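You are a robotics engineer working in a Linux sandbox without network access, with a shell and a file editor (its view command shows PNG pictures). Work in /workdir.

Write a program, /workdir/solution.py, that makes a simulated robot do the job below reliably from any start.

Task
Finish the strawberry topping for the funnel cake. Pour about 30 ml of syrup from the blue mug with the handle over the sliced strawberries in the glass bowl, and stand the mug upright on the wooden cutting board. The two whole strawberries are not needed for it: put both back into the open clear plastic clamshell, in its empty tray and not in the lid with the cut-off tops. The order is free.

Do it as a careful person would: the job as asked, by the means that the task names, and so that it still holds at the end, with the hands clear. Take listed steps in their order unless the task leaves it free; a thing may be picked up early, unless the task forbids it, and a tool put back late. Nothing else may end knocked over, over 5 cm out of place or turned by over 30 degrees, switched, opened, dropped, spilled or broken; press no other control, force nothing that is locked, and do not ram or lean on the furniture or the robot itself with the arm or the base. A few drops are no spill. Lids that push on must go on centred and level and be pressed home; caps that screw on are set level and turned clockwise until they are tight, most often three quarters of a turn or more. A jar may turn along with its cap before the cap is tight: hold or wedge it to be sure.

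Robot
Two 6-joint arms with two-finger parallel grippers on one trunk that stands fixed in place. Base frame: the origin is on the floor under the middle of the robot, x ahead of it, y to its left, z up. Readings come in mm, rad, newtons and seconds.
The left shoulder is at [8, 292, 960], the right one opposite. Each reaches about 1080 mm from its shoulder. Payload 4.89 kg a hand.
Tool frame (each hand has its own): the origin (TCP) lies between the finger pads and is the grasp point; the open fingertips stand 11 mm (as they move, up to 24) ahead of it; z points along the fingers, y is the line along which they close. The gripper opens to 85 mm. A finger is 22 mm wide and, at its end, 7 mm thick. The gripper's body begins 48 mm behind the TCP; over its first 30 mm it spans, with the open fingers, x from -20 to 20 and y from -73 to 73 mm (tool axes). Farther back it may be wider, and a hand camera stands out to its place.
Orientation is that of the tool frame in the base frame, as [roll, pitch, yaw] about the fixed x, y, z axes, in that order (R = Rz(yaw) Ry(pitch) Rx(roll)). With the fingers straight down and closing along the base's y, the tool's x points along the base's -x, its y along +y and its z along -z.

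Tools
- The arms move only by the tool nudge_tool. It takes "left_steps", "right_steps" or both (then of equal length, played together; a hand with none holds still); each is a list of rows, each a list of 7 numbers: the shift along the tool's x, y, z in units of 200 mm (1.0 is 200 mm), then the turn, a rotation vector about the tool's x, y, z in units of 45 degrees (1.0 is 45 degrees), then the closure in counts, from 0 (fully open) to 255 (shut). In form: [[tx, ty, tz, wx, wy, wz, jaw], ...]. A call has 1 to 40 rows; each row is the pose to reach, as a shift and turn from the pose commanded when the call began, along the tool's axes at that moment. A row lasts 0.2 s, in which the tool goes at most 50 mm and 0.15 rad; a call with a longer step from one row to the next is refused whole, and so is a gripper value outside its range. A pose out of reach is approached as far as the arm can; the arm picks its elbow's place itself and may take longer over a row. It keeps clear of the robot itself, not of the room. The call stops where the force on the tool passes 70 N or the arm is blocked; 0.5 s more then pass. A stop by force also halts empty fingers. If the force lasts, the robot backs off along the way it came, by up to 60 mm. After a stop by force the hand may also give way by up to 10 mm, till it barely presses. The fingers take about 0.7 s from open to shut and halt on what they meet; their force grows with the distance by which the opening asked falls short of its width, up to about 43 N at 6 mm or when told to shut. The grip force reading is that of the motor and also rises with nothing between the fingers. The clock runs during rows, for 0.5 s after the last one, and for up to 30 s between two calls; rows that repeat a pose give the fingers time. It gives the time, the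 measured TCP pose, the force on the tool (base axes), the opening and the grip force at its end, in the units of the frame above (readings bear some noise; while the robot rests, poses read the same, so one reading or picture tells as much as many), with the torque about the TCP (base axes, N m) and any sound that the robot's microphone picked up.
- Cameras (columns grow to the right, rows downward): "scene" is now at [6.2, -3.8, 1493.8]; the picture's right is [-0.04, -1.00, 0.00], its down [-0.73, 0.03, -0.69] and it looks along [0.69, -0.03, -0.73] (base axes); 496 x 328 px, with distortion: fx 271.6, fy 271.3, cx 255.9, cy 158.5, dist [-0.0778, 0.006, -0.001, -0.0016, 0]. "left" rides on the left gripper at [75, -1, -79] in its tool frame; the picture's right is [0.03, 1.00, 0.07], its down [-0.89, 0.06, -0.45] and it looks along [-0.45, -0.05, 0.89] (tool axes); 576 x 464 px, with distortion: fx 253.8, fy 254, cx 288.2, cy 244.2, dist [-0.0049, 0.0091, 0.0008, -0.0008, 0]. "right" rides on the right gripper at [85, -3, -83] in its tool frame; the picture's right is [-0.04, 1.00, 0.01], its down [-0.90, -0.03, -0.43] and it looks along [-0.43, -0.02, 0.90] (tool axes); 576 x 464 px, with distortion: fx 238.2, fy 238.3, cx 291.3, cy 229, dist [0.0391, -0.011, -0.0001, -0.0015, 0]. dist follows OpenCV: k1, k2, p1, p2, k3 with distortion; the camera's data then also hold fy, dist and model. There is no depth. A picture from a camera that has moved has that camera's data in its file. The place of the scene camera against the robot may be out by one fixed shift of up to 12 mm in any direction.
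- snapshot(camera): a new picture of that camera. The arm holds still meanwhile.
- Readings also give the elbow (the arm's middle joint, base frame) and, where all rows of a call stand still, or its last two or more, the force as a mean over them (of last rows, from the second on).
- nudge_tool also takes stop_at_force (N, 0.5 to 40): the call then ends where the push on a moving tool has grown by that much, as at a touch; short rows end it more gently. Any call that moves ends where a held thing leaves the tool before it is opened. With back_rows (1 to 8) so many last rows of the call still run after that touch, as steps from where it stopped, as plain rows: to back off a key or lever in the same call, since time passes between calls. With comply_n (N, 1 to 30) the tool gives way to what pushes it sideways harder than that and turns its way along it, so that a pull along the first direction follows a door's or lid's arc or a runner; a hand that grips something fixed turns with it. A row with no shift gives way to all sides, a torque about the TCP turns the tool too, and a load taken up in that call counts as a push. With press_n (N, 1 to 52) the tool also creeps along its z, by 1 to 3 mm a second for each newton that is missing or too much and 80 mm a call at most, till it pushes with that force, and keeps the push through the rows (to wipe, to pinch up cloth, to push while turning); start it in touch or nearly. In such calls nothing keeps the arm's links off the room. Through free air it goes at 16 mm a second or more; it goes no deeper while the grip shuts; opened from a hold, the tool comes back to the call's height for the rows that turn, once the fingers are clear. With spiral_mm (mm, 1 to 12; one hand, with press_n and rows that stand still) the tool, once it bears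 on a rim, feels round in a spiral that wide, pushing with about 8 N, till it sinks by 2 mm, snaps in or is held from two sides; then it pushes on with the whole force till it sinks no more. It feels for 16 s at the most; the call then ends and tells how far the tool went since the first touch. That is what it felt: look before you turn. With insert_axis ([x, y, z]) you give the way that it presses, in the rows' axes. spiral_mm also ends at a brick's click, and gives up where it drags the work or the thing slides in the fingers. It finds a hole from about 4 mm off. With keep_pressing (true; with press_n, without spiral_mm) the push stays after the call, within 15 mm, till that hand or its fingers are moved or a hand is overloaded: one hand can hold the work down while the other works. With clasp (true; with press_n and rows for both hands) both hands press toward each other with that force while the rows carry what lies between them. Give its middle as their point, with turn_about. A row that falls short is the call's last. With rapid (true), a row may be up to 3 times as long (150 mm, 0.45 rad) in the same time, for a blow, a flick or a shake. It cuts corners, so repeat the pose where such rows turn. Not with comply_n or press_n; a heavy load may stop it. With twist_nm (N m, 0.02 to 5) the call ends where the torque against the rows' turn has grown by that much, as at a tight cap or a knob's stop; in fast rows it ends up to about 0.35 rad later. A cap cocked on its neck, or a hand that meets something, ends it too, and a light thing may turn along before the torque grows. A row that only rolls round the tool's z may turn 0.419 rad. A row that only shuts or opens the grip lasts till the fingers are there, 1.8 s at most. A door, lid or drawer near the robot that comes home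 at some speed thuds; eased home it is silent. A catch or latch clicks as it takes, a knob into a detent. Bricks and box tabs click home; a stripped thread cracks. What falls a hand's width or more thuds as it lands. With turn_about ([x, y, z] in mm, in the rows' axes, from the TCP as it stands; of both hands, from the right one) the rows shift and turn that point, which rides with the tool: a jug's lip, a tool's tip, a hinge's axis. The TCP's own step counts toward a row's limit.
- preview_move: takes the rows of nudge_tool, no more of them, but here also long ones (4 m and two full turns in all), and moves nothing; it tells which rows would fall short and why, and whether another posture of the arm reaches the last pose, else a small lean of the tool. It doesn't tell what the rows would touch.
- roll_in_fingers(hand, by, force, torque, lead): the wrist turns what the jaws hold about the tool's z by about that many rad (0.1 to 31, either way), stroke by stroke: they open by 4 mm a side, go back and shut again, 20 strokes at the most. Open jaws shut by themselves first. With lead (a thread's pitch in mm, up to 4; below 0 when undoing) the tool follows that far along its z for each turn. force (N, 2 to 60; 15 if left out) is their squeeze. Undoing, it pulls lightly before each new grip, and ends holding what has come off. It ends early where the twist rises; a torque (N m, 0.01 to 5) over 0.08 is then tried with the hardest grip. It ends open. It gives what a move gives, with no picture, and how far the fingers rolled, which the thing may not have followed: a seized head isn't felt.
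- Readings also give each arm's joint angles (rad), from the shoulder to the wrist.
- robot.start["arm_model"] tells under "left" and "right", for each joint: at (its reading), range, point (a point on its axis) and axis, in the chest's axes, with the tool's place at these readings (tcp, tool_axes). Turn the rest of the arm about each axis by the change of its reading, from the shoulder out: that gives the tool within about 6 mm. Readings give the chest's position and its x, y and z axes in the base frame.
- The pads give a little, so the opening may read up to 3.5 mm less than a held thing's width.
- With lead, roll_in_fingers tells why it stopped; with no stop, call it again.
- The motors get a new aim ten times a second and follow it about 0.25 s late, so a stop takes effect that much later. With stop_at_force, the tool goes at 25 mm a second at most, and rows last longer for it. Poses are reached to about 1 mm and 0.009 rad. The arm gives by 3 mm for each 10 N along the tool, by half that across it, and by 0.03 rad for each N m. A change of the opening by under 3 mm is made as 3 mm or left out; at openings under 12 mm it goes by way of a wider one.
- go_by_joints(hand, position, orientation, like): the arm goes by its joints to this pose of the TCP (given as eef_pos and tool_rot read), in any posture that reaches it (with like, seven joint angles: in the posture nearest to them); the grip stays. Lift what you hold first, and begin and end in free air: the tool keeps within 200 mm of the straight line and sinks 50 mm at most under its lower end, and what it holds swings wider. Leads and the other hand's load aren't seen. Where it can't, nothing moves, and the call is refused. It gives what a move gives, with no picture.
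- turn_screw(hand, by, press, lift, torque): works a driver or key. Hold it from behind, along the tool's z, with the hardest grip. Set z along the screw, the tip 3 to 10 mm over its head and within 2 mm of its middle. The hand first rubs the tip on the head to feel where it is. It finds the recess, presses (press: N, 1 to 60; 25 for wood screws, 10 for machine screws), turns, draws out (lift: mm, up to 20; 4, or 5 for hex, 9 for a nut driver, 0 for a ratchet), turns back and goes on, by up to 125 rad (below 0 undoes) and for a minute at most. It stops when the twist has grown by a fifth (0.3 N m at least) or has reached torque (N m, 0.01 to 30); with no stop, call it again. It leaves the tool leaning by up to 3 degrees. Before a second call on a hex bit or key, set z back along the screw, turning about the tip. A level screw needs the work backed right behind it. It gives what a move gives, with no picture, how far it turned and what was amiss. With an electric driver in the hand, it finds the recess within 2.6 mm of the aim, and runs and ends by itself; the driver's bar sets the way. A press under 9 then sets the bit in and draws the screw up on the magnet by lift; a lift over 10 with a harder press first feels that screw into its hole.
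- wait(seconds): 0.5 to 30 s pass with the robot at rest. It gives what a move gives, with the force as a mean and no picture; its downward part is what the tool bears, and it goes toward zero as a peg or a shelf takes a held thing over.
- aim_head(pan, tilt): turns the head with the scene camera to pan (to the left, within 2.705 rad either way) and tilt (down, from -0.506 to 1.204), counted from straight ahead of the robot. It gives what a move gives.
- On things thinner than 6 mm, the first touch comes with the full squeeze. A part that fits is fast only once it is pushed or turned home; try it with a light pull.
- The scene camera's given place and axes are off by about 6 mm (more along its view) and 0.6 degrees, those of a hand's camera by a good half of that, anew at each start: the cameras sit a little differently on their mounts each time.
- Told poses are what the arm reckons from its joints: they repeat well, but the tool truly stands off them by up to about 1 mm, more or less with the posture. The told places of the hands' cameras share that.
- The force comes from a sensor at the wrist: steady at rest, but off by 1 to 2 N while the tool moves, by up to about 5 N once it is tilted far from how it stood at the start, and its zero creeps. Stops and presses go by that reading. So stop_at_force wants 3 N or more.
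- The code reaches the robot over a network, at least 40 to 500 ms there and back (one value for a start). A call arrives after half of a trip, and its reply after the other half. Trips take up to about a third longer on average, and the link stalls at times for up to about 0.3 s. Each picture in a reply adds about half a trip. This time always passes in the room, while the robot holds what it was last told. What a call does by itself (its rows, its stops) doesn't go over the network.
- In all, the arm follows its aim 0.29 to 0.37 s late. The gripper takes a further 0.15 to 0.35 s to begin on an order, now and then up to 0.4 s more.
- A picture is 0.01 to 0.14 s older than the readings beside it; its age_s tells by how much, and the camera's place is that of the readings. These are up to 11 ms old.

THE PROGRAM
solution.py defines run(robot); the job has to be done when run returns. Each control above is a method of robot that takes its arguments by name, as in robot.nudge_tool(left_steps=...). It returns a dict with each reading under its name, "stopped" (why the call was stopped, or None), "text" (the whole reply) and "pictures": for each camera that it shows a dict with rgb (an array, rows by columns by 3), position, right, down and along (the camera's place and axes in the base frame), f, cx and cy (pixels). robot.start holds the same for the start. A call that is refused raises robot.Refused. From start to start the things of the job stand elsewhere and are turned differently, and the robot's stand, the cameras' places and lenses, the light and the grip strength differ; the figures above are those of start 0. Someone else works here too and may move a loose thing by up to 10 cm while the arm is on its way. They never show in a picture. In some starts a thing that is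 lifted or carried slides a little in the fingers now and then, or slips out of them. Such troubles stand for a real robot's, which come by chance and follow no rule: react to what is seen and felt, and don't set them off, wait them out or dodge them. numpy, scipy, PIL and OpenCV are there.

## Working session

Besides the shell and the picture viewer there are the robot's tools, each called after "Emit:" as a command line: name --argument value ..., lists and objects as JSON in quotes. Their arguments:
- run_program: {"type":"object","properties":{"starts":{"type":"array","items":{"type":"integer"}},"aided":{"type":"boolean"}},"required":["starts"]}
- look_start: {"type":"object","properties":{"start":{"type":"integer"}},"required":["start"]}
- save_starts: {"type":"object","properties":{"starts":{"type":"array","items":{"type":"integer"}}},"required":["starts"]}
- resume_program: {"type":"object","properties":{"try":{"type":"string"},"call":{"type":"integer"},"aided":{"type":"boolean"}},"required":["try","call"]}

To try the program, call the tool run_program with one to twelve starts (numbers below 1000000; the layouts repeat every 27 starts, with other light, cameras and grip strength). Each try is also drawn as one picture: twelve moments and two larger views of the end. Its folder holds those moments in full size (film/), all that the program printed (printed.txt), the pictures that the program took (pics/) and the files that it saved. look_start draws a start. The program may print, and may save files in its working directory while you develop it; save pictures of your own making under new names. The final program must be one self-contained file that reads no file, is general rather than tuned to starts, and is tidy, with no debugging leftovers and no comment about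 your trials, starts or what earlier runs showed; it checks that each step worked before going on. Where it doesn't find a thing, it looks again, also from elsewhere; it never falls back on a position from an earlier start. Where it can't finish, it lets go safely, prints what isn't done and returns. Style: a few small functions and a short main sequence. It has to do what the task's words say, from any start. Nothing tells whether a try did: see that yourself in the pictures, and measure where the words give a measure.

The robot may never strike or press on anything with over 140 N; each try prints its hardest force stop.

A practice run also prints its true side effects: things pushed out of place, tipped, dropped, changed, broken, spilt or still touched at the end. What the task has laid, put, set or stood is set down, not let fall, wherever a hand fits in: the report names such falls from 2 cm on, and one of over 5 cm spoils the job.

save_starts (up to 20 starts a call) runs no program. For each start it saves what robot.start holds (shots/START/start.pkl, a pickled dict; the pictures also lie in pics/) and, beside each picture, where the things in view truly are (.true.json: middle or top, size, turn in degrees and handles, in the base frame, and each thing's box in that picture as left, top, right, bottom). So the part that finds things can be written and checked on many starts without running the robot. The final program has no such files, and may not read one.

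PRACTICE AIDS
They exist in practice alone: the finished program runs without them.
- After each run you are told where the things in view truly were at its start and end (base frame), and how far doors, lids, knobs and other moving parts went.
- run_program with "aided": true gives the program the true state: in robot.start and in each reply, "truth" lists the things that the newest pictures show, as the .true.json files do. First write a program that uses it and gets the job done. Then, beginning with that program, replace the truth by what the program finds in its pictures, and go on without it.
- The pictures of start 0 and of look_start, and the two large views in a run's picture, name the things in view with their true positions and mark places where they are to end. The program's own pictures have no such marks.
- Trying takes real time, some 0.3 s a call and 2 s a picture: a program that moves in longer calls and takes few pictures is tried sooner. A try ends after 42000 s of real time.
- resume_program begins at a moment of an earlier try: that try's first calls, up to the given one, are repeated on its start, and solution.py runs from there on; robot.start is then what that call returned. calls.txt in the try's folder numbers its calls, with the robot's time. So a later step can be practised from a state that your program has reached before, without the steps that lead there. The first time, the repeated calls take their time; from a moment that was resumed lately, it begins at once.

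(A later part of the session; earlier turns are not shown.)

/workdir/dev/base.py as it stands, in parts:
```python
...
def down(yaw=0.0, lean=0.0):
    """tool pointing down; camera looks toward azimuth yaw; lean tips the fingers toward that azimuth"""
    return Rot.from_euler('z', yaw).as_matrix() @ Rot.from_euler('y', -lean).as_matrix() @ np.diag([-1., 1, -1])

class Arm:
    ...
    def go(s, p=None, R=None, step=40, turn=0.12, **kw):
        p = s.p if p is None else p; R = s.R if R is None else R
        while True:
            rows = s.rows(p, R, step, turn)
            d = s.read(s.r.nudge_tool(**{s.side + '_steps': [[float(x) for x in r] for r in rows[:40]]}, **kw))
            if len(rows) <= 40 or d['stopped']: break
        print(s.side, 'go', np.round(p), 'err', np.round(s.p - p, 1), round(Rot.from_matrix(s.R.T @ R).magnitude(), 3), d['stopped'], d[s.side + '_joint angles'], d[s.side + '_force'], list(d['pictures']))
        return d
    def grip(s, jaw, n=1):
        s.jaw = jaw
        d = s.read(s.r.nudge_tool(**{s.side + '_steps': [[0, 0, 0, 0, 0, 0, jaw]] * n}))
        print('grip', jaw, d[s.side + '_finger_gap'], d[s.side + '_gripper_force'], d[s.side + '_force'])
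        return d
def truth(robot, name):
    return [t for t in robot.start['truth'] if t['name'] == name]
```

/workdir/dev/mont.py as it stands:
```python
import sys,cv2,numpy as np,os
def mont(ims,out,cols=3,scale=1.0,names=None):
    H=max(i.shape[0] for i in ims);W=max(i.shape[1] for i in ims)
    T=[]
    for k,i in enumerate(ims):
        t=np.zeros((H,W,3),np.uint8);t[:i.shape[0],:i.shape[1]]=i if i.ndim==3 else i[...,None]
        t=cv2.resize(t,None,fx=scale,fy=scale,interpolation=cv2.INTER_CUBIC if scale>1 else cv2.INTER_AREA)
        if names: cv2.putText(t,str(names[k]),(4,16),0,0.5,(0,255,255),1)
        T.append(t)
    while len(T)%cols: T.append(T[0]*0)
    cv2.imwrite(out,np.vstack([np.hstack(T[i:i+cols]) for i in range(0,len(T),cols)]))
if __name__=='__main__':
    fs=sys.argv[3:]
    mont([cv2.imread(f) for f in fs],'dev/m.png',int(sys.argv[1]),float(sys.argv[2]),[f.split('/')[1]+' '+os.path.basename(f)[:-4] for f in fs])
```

View /workdir/dev/m.png

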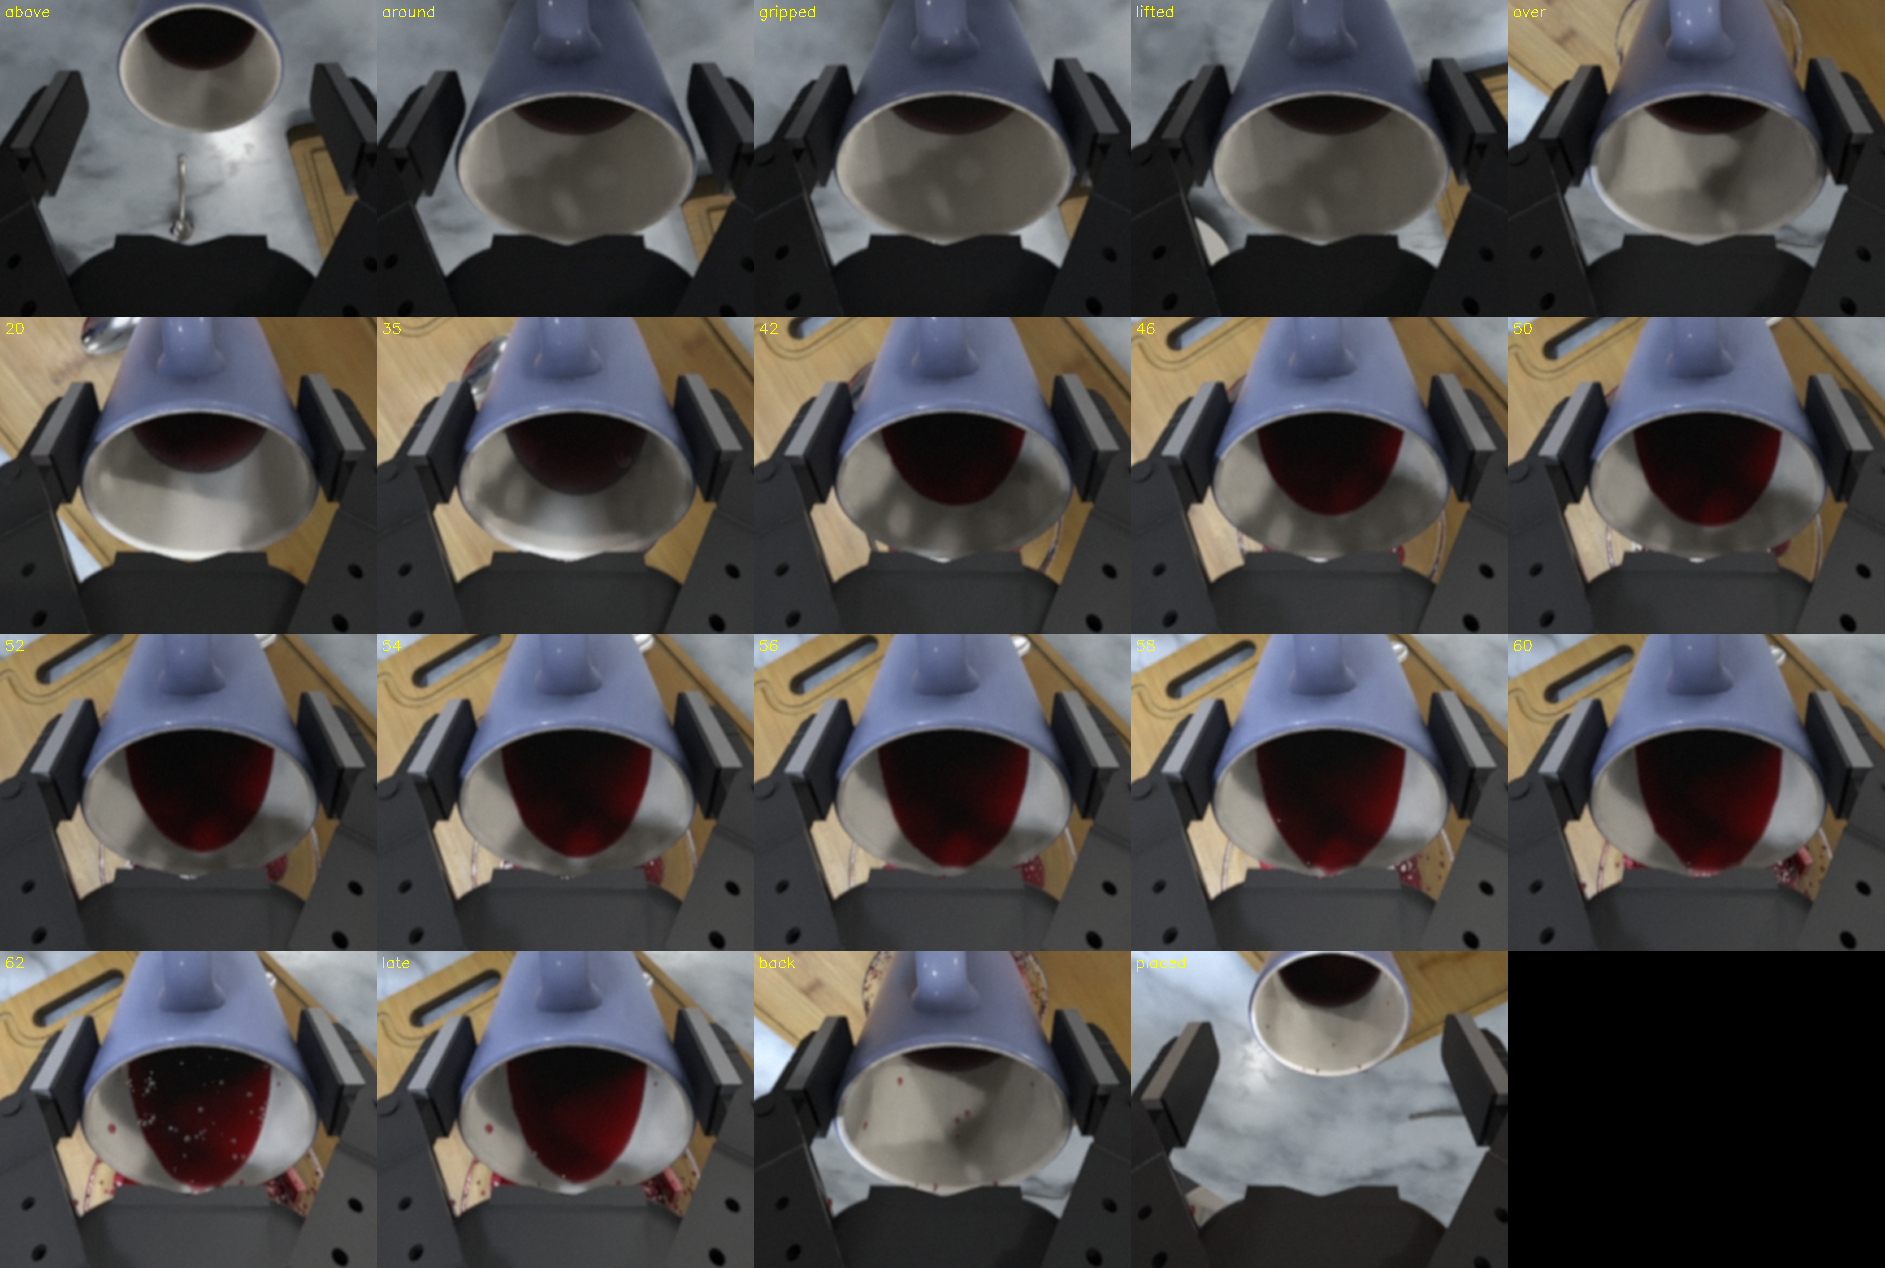

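View /workdir/dev/m2.png

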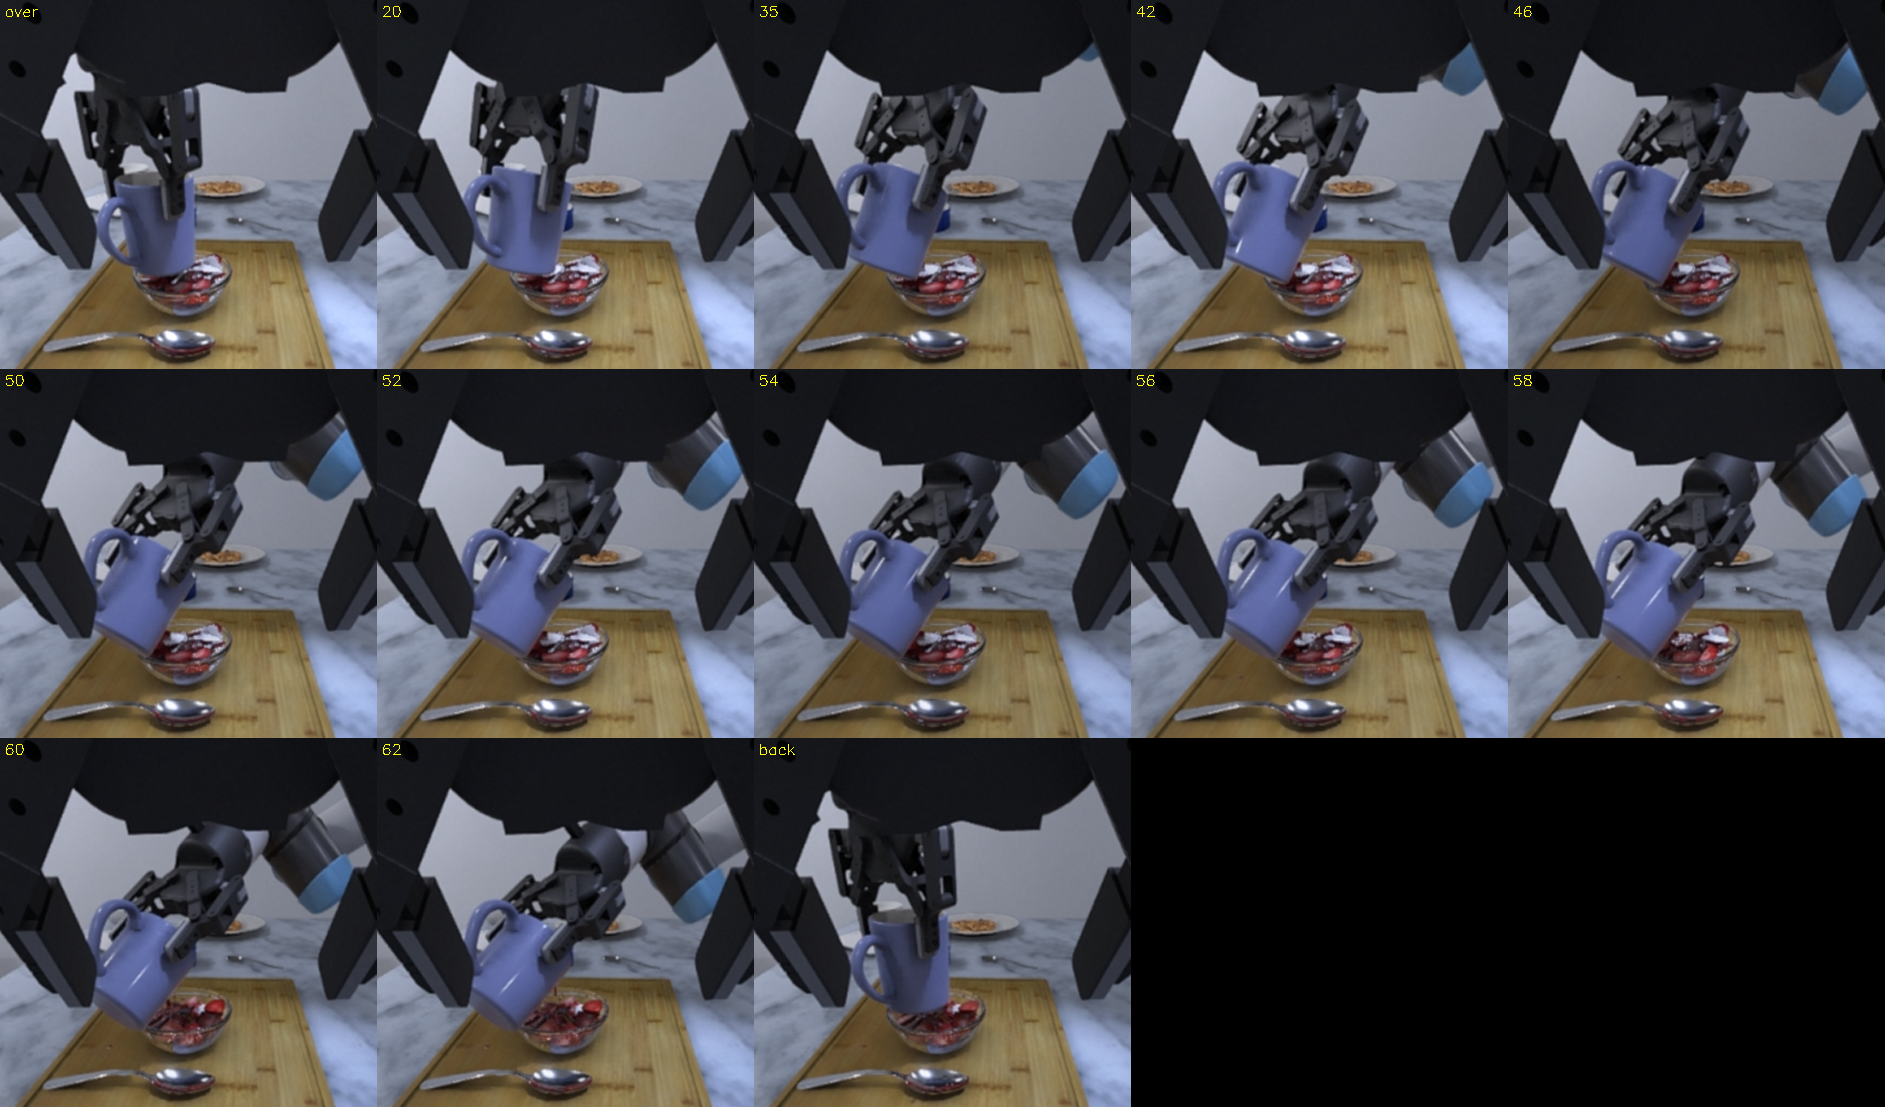

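```bash
cd /workdir; python3 - <<'E'
import pickle,sys,glob,cv2
sys.path.insert(0,'dev')
from mont import mont
log=pickle.load(open('runs/004_start5/log.pkl','rb'))
g=lambda t,c:[l for l in log if l['tag']==t and l['cam']==c][0]['pic']['rgb'][:,:,::-1]
a=cv2.imread('runs/003_start5/pics/012_right.png')
mont([a[70:270,170:390],g('gripped','right')[240:440,190:410],g('back','right')[130:330,190:410],g('back','left')[::-1,::-1][100:300,170:390],g('placed','right')[130:330,190:410],g('late','scene')[20:220,200:420]],'dev/m.png',3,2.8)
E
```

```text
(no output)
```

View /workdir/dev/m.png

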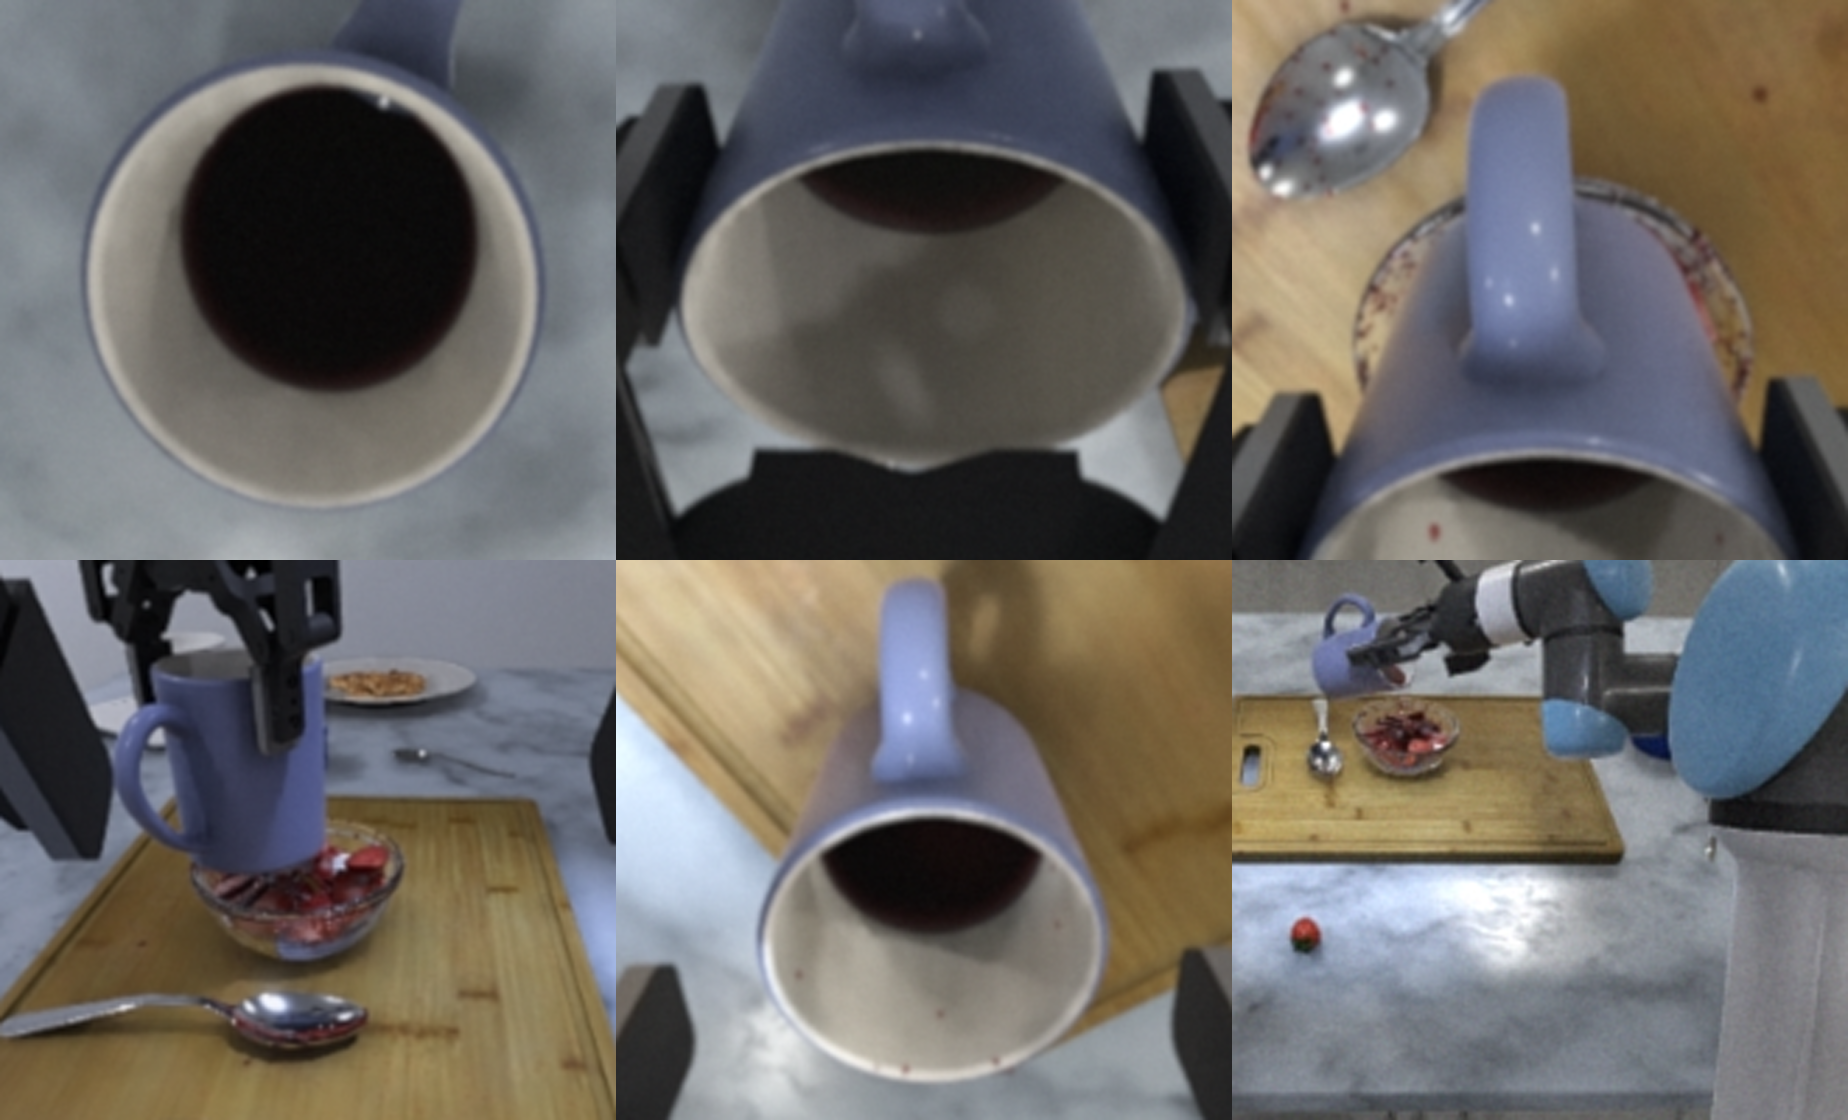

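```bash
cd /workdir; cat > dev/e3.py <<'E'
def leaned(az, lean, roll):
    return down(az, lean) @ Rot.from_euler('z', roll).as_matrix()
def prev(A, p, R):
    rows = A.rows(p, R, 100, 0.3)
    return A.r.preview_move(**{A.side + '_steps': [[float(x) for x in r] for r in rows]})['text']
def run(robot):
    L, R = Arm(robot, 'left'), Arm(robot, 'right')
    c = truth(robot, 'strawberry clamshell')[0]; cl = np.array(c['centre']); z0 = c['foot_top_z'][0]
    a = np.radians(c['yaw']); along = np.array([-np.sin(a), np.cos(a), 0])
    R.go([400, -650, 1250], down(0))
    for k, b in enumerate(truth(robot, 'strawberry')):
        L.jaw = 75
        L.go([*b['centre'][:2], z0 + 100], down(0)); robot.snapshot(camera='left')
        L.go([*b['centre'][:2], z0 + 29], down(0), stop_at_force=5); robot.snapshot(camera='left')
        for j in [150, 160, 170, 180, 190]:
            if L.grip(j, 3)['left_gripper_force'] > 3: break
        robot.snapshot(camera='left')
        L.go(L.p + [0, 0, 80], step=15); d = robot.snapshot(camera='left'); print([t for t in d['truth'] if t['name'] == 'strawberry'], L.d['left_finger_gap'], L.d['left_gripper_force'])
        tgt = cl + along * (30 if k else -30); tgt[2] = z0 + 32
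        az = np.arctan2(tgt[1] - 420, tgt[0] - 60)
        L.go(R=leaned(az, 0, 1.3))
        for lean in np.radians([0, 10, 20, 30, 35, 40, 45, 50, 55, 60, 65, 70]):
            t = prev(L, tgt + [10, 0, 70], leaned(az, lean, 2.7)); print(round(np.degrees(lean)), t[:150])
            if 'fall short' not in t: break
        L.go(tgt + [0, 0, 70], leaned(az, lean, 2.7)); robot.snapshot(camera='left')
        L.go(tgt, stop_at_force=4); d = robot.snapshot(camera='left'); print([t for t in d['truth'] if t['name'] == 'strawberry']); robot.snapshot(camera='scene')
        L.grip(120, 3)
        L.go(tgt + [0, 0, 80], step=15); robot.snapshot(camera='left')
        L.go([600, 300, z0 + 200], leaned(0, 0, 1.3))
E
cat dev/base.py dev/e3.py > solution.py
```

```text
(no output)
```

Emit:
run_program --starts '[3]' --aided true

```text
start 3: the program ran to its end; ended at 76 s after 59 calls; force stops 0; side effects: none; picture: runs/005_start3/film.png
truly, at the start (base frame, mm): mug middle [446.0, -458.0, 950.0], turned -139.0 degrees; glass bowl middle [772.0, -117.0, 946.0], turned -95.0 degrees; cutting board top [683.0, -138.0, 920.0], turned -95.0 degrees; strawberry middle [494.0, 22.0, 915.0], turned -95.0 degrees; strawberry clamshell middle [1097.0, 326.0, 921.0], turned -50.0 degrees; strawberry middle [574.0, 364.0, 923.0], turned 0.0 degrees; strawberry slice middle [734.0, -154.0, 966.0], turned -126.0 degrees; strawberry slice middle [731.0, -110.0, 960.0], turned -5.0 degrees; strawberry slice middle [758.0, -149.0, 961.0], turned 6.0 degrees; strawberry slice middle [756.0, -116.0, 956.0], turned -6.0 degrees; teaspoon middle [592.0, -481.0, 909.0], turned 22.0 degrees; strawberry slice middle [743.0, -95.0, 958.0], turned 152.0 degrees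; strawberry slice middle [778.0, -150.0, 958.0], turned -37.0 degrees; strawberry slice middle [769.0, -112.0, 962.0], turned -87.0 degrees; strawberry slice middle [786.0, -128.0, 962.0], turned 122.0 degrees; strawberry slice middle [796.0, -146.0, 956.0], turned -52.0 degrees
truly, at the end (base frame, mm): mug middle [446.0, -458.0, 950.0], turned -139.0 degrees; glass bowl middle [772.0, -117.0, 946.0], turned -95.0 degrees; cutting board top [683.0, -138.0, 920.0], turned -95.0 degrees; strawberry middle [1077.0, 292.0, 918.0], turned -175.0 degrees; strawberry clamshell middle [1088.0, 340.0, 921.0], turned -50.0 degrees; strawberry middle [1116.0, 319.0, 917.0], turned 113.0 degrees; top cutlery unit drawer middle [643.0, 474.0, 783.0], slid to 0.0 (shut 0.0, open 475.0); tea towel middle [820.0, 579.0, 905.0], its own corners [[663.0, 707.0, 903.0], [664.0, 702.0, 905.0], [671.0, 703.0, 906.0], [676.0, 702.0, 908.0]], 27% lying open; tablespoon middle [829.0, -21.0, 931.0], turned 177.0 degrees; teaspoon middle [592.0, -481.0, 909.0], turned 22.0 degrees; strawberry slice middle [743.0, -95.0, 958.0], turned 152.0 degrees
truly, parts that move: clamshell lid turns from 0 (shut) to 180 (open) degrees: 180 at the start, 180 to 180.3 on the way, 180 at the end; scraps tub lid turns from 0 (shut) to 108 (open) degrees: -0 at the start, -0 to -0 on the way, -0 at the end; scraps tub handle turns from -138 (shut) to 138 (open) degrees: -138 at the start, -138 to -138 on the way, -138 at the end; top cutlery unit drawer slides from 0 (shut) to 475 (open) mm: 0 at the start, 0 to 0 on the way, 0 at the end; second cutlery unit drawer slides from 0 (shut) to 475 (open) mm: 0 at the start, 0 to 0 on the way, 0 at the end
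, 'centre': [574.0, 364.0, 1003.0], 'size': [30.0, 27.0, 42.0], 'yaw': -1.0, 'tilt': 2, 'foot_top_z': [981.0, 1024.0]}] 24.8 5.6
left go [ 573.  364. 1011.] err [ 0.2 -0.1  0.2] 0.007 None [-0.154, 0.07, 0.0, 1.841, 1.908, 1.573, -1.527] [0.5, 0.8, 0.5] []
0 left hand would fall short: row 4, 5, 6 (row 4: joint 3 at its end (1 is at the shoulder); short by 12.0 mm and 0.017 rad; no clear posture reaches th
10 left hand would fall short: row 5, 6 (row 5: joint 3 at its end (1 is at the shoulder); short by 69.0 mm and 0.175 rad; no clear posture reaches the l
20 left hand would fall short: row 5, 6 (row 5: joint 3 at its end (1 is at the shoulder); short by 29.0 mm and 0.07 rad; no clear posture reaches the la
30 left hand would fall short: row 6 (row 6: joint 3 at its end (1 is at the shoulder); short by 78.0 mm and 0.209 rad; no clear posture reaches the last
35 left hand would fall short: row 6 (row 6: joint 3 at its end (1 is at the shoulder); short by 57.0 mm and 0.14 rad; no clear posture reaches the last 
40 left hand would fall short: row 6 (row 6: joint 3 at its end (1 is at the shoulder); short by 37.0 mm and 0.087 rad; no clear posture reaches the last
45 left hand would fall short: row 6 (row 6: joint 3 at its end (1 is at the shoulder); short by 20.0 mm and 0.052 rad; no clear posture reaches the last
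50 left hand would fall short: row 6 (row 6: joint 3 at its end (1 is at the shoulder); short by 6.0 mm and 0.017 rad; no clear posture reaches the last 
55 every row is in reach
left go [1120.  345. 1004.] err [0.2 0.3 0.8] 0.007 None [-0.084, 1.264, 0.0, 0.372, 2.588, 1.45, -2.793] [2.8, 3.7, -3.1] []
left go [1120.  345.  934.] err [0.1 0.2 8.6] 0.002 stopped in row 2 (left hand): the force on the tool changed by as much as was asked; the commanded pose now lies on the row's line, as far along as the tool got [-0.084, 1.309, 0.0, 0.442, 2.705, 1.45, -2.793] [3.7, 3.4, -1.1] []
[{'name': 'strawberry', 'centre': [1080.0, 290.0, 920.0], 'size': [30.0, 27.0, 43.0], 'yaw': 108.0, 'tilt': 84, 'foot_top_z': [901.0, 940.0]}, {'name': 'strawberry', 'centre': [1126.0, 345.0, 937.0], 'size': [30.0, 27.0, 42.0], 'yaw': -146.0, 'tilt': 54, 'foot_top_z': [909.0, 964.0]}]
grip 120 44.8 0.0 [4.3, 2.9, 0.2]
left go [1120.  345. 1014.] err [ 0.3 -0.1 -1.1] 0.005 None [-0.084, 1.262, 0.0, 0.36, 2.576, 1.449, -2.791] [3.7, 3.3, -1.5] []
left go [ 600.  300. 1102.] err [-0.6  2.1 -0.5] 0.007 None [-0.031, 0.105, 0.0, 1.569, 1.679, 1.567, -1.333] [-0.3, 0.9, 0.4] []
```

```bash
cd /workdir; grep -v "fall short" runs/005_start3/printed.txt | cut -c1-330 | head -24; P=runs/005_start3/pics; python3 dev/mont.py 5 0.68 $(ls $P/*.png | grep -v 000_)
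```

```text
right go [ 400 -650 1250] err [ 0.   0.1 -0.1] 0.003 None [-0.929, -0.204, 0.0, 1.475, 1.269, 1.569, -0.929] [0.6, 0.2, 0.0] []
left go [ 494.   22. 1002.] err [-0.3  0.1  0.1] 0.002 None [0.513, 0.244, 0.0, 1.66, 1.902, 1.571, 0.511] [0.4, 1.1, 0.4] []
left go [494.  22. 931.] err [ 0.  -0.4  0. ] 0.003 None [0.513, 0.314, 0.0, 1.766, 2.082, 1.571, 0.511] [0.0, 0.7, 0.9] []
grip 150 35.3 0.1 [0.2, 1.0, 0.9]
grip 160 32.5 0.1 [0.6, 0.6, 0.7]
grip 170 28.7 0.7 [0.3, 0.7, 0.8]
grip 180 27.6 5.1 [0.2, 1.1, 1.5]
left go [ 494.   22. 1011.] err [0.1 0.  0.1] 0.002 None [0.513, 0.237, 0.0, 1.644, 1.883, 1.571, 0.511] [0.6, 0.4, 0.4] []
[{'name': 'strawberry', 'centre': [494.0, 21.0, 995.0], 'size': [30.0, 27.0, 43.0], 'yaw': -94.0, 'tilt': 85, 'foot_top_z': [979.0, 1011.0]}, {'name': 'strawberry', 'centre': [574.0, 364.0, 923.0], 'size': [30.0, 27.0, 42.0], 'yaw': 0.0, 'tilt': 0, 'foot_top_z': [902.0, 944.0]}] 27.6 4.4
left go [ 494.   22. 1011.] err [ 0.  -0.1 -0.3] 0.005 None [0.513, 0.239, 0.0, 1.644, 1.881, 1.569, -0.894] [0.1, -0.3, -0.1] []
40 every row is in reach
left go [1074.  307. 1004.] err [ 0.2 -0.1 -2.3] 0.004 None [-0.044, 1.14, 0.0, 0.464, 2.293, 1.473, -2.82] [2.2, 3.8, -0.4] []
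left go [1074.  307.  934.] err [ 0.3 -0.4  2.6] 0.004 None [-0.042, 1.173, 0.0, 0.567, 2.428, 1.477, -2.82] [3.4, 2.7, 1.9] []
[{'name': 'strawberry', 'centre': [1083.0, 306.0, 923.0], 'size': [30.0, 27.0, 43.0], 'yaw': 103.0, 'tilt': 49, 'foot_top_z': [897.0, 950.0]}, {'name': 'strawberry', 'centre': [574.0, 364.0, 923.0], 'size': [30.0, 27.0, 42.0], 'yaw': 0.0, 'tilt': 0, 'foot_top_z': [902.0, 944.0]}]
grip 120 44.8 0.0 [2.8, 1.7, 2.5]
left go [1074.  307. 1014.] err [-0.1  0.5 -1.2] 0.005 None [-0.045, 1.14, 0.0, 0.436, 2.26, 1.468, -2.819] [3.1, 3.8, -1.5] []
left go [ 600.  300. 1102.] err [-0.5 -0.1 -1.1] 0.007 None [-0.024, 0.106, 0.0, 1.567, 1.681, 1.574, -1.325] [0.0, 0.7, 0.4] []
left go [ 574.  364. 1002.] err [ 0.7  0.1 -0.3] 0.002 None [-0.155, 0.08, 0.0, 1.857, 1.936, 1.569, -0.155] [-0.2, 0.8, 0.4] []
left go [574. 364. 931.] err [-0.9  0.3  0.2] 0.002 None [-0.155, 0.155, 0.0, 1.97, 2.124, 1.569, -0.159] [0.2, 0.8, 1.2] []
grip 150 34.6 0.0 [-0.4, 1.1, 1.2]
grip 160 31.5 0.1 [-0.5, 1.4, 1.0]
grip 170 28.7 0.1 [-0.2, 1.1, 1.2]
grip 180 25.9 1.2 [-0.3, 0.9, 1.1]
grip 190 24.8 5.9 [-0.5, 0.8, 1.5]
```

View /workdir/dev/m.png

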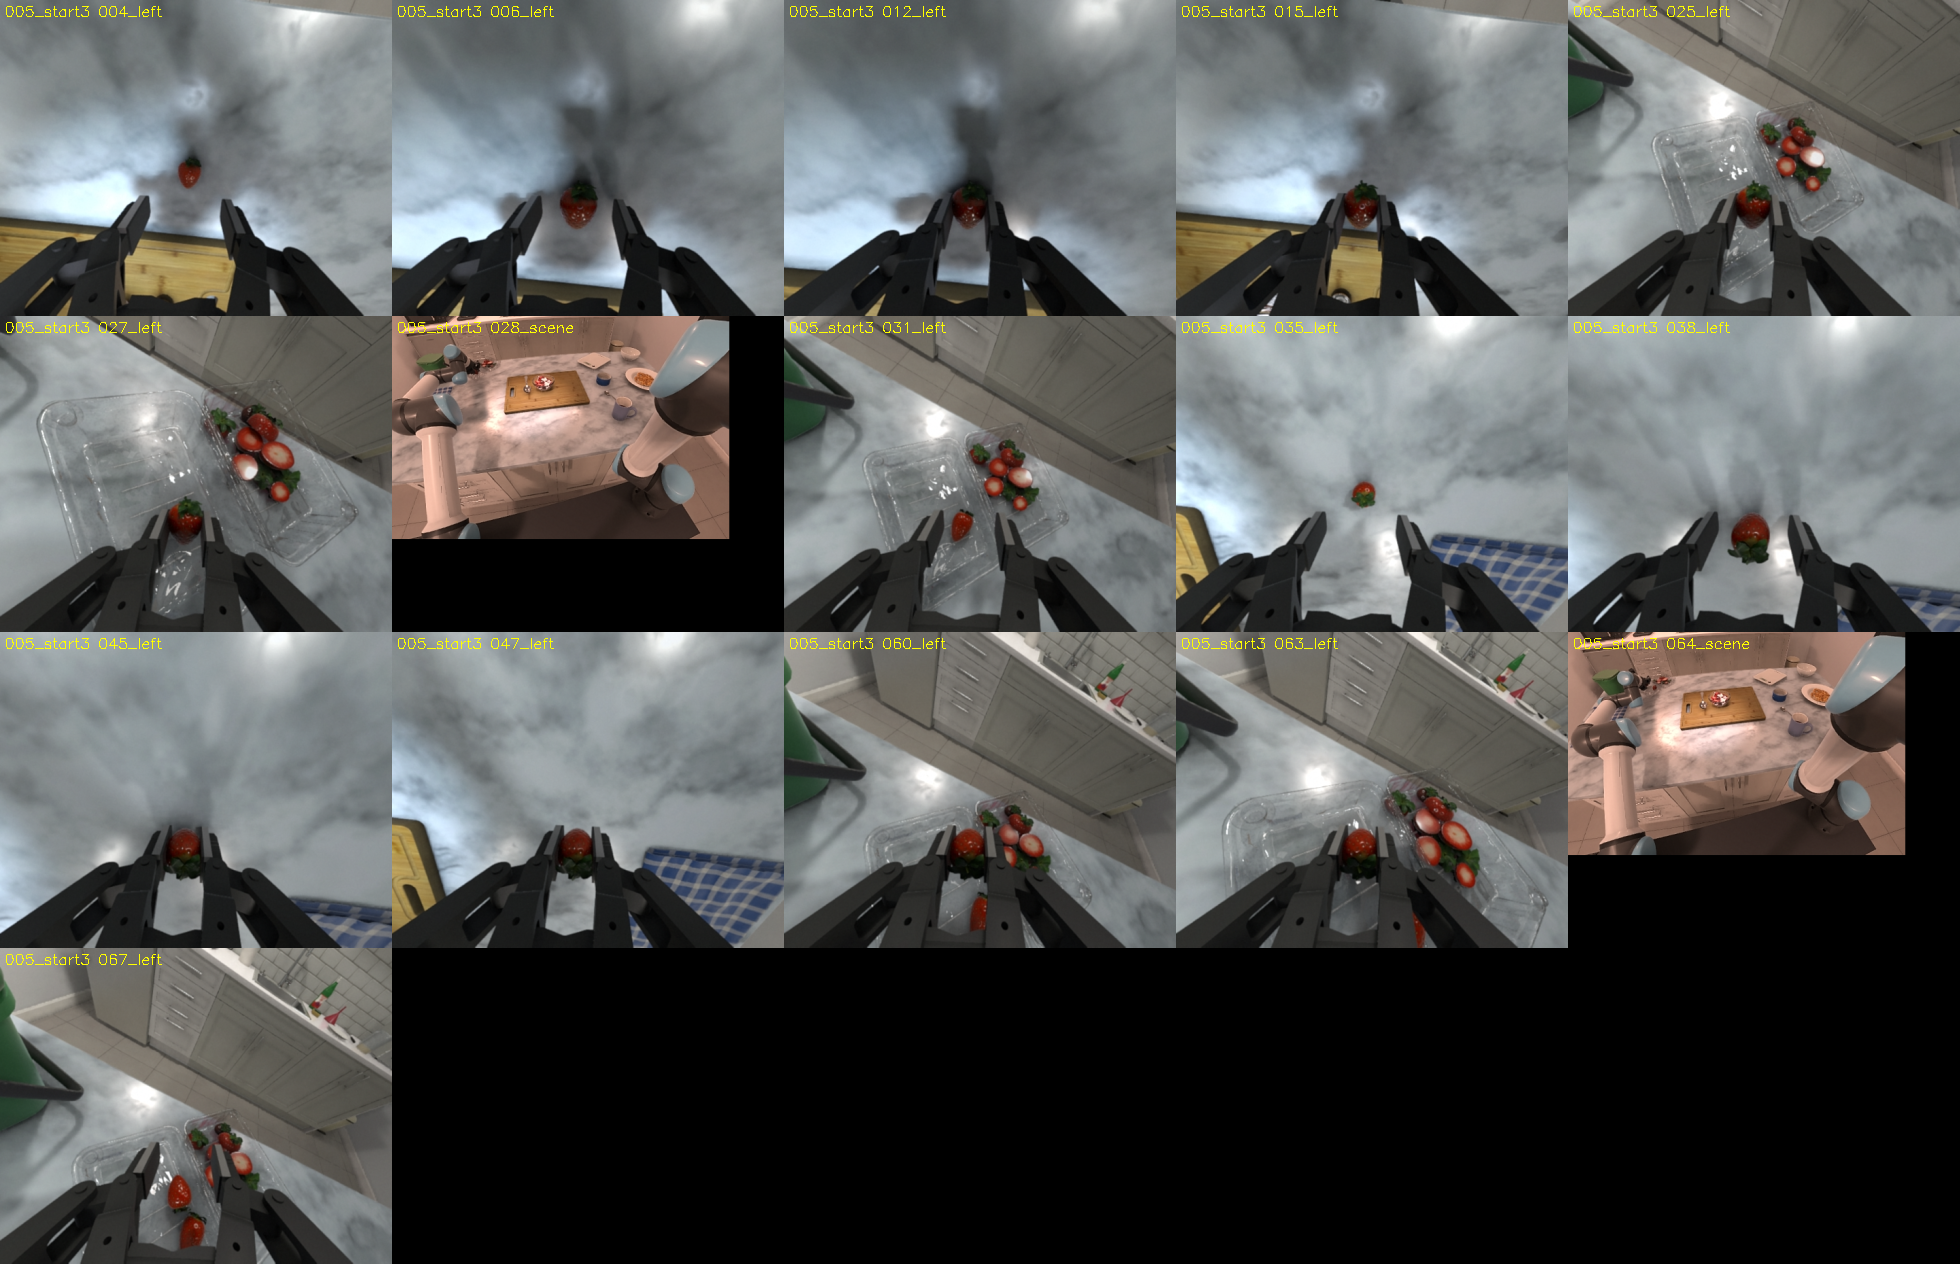

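```bash
cd /workdir; cat > dev/e4.py <<'E'
def leaned(az, lean, roll):
    return down(az, lean) @ Rot.from_euler('z', roll).as_matrix()
def wrap(a): return (a + np.pi) % (2 * np.pi) - np.pi
def hd(a): return np.array([np.cos(a), np.sin(a), 0])
def run(robot):
    L, R = Arm(robot, 'left'), Arm(robot, 'right')
    log = []; T = {}
    def snap(c, tag):
        d = robot.snapshot(camera=c); a = R if c != 'left' else L
        for n in set(t['name'] for t in d['truth']):
            new = [t for t in d['truth'] if t['name'] == n]
            if n in ('mug', 'glass bowl', 'strawberry clamshell', 'strawberry') and n in T and len(T[n]) >= len(new):
                for t in new:
                    e = min(np.linalg.norm(np.subtract(t['centre'], o['centre'])) for o in T[n])
                    if e > 4 and not tag.startswith('hand'): print('MOVED', n, tag, round(e), t['centre'])
            if n != 'strawberry' or len(new) == 2: T[n] = new
        log.append(dict(tag=tag, cam=c, pic=d['pictures'][c], p=a.p, R=a.R, truth=d['truth'], T=dict(T), gap=a.d[a.side + '_finger_gap']))
        pickle.dump(log, open('log.pkl', 'wb'))
    def turn(A, p, y0, y1):
        if abs(y1 - y0) > 2.5: A.go(p, down((y0 + y1) / 2))
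        A.go(p, down(y1))
    L.go([350, 680, 1250], down(0)); R.go([350, -700, 1250], down(0))
    robot.aim_head(pan=0, tilt=0.7); snap('scene', 'scene')
    z0 = T['mug'][0]['foot_top_z'][0]; rim = z0 + 95
    C = lambda n, k=0: np.array([*T[n][k]['centre'][:2], z0], float)
    R.go(C('glass bowl') + [-40, -40, 240], down(0)); snap('right', 'board')
    R.go(C('glass bowl') + [0, 0, 150], down(0)); snap('right', 'bowl')
    R.go(C('mug') + [70, 10, 180], down(0)); snap('right', 'mugA')
    yaw = wrap(np.radians(T['mug'][0]['yaw'] - 180)); j1 = R.d['right_joint angles'][0]
    yaw = np.clip(wrap(yaw - j1), -2.7, 2.7) + j1
    y2 = yaw - np.sign(yaw - j1) * 2.4
    turn(R, C('mug') + hd(y2) * 50 + [0, 0, 140], 0, y2); snap('right', 'mugB')
    turn(R, C('mug') + hd(yaw) * 50 + [0, 0, 140], y2, yaw); snap('right', 'mugC')
    R.go(C('mug') + [0, 0, 120], down(yaw)); snap('right', 'mugD')
    R.go(C('mug') + [0, 0, 120], down(yaw))
    R.go(C('mug') + [0, 0, 95 - 16], down(yaw), stop_at_force=6); R.grip(255, 3); snap('right', 'hand_g')
    R.go(R.p + [0, 0, 100], step=20)
    py = np.radians(-130); lip = np.array([-39, 0, -16.]); bowl = C('glass bowl')
    turn(R, bowl + [-150, -90, 180], yaw, py); snap('right', 'hand_0')
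    def pose(t):
        Rm = down(py, -np.radians(t))
        return bowl + [0, 0, 68 + 95 * np.cos(np.radians(t)) + 15] - 10 * hd(py) - Rm @ lip, Rm
    R.go(R.p + [0, 0, 0]);
    for t in [15, 30, 42]:
        R.go(*pose(t), turn=0.06, step=20); snap('right', 'hand_%d' % t)
    snap('scene', 'hand_scene')
    R.go(bowl + [-110, -110, 180], down(py), step=20, turn=0.06)
    R.go(bowl + [-110, -110, 110], step=20); R.go(bowl + [-110, -110, 90], stop_at_force=4, step=2); R.grip(0, 3)
    R.go(bowl + [-110, -110, 160], step=10); R.go(R.p + hd(py) * 50); snap('right', 'hand_placed')
    R.go([400, -600, 1200])
    for k in range(2):
        L.go(C('strawberry', k) + [0, 0, 120], down(0)); snap('left', 'berry')
    tops = C('strawberry clamshell'); a = np.radians(T['strawberry clamshell'][0]['yaw'])
    L.go([600, 300, z0 + 180], leaned(0, 0, 1.3))
    for tag, off, h, back in [('clamA', 127, 200, 120), ('clamB', 50, 130, 120), ('clamC', 0, 100, 70)]:
        q = C('strawberry clamshell') + off * hd(a); v = q - [60, 420, z0]; az = np.arctan2(v[1], v[0]); r = min(np.linalg.norm(v) - back, 1030 - 0.35 * h)
        L.go(np.array([60, 420, z0 + h]) + r * hd(az), leaned(az, 0.6, 2.7)); snap('left', tag)
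E
cat dev/base.py dev/e4.py > solution.py
```

```text
(no output)
```

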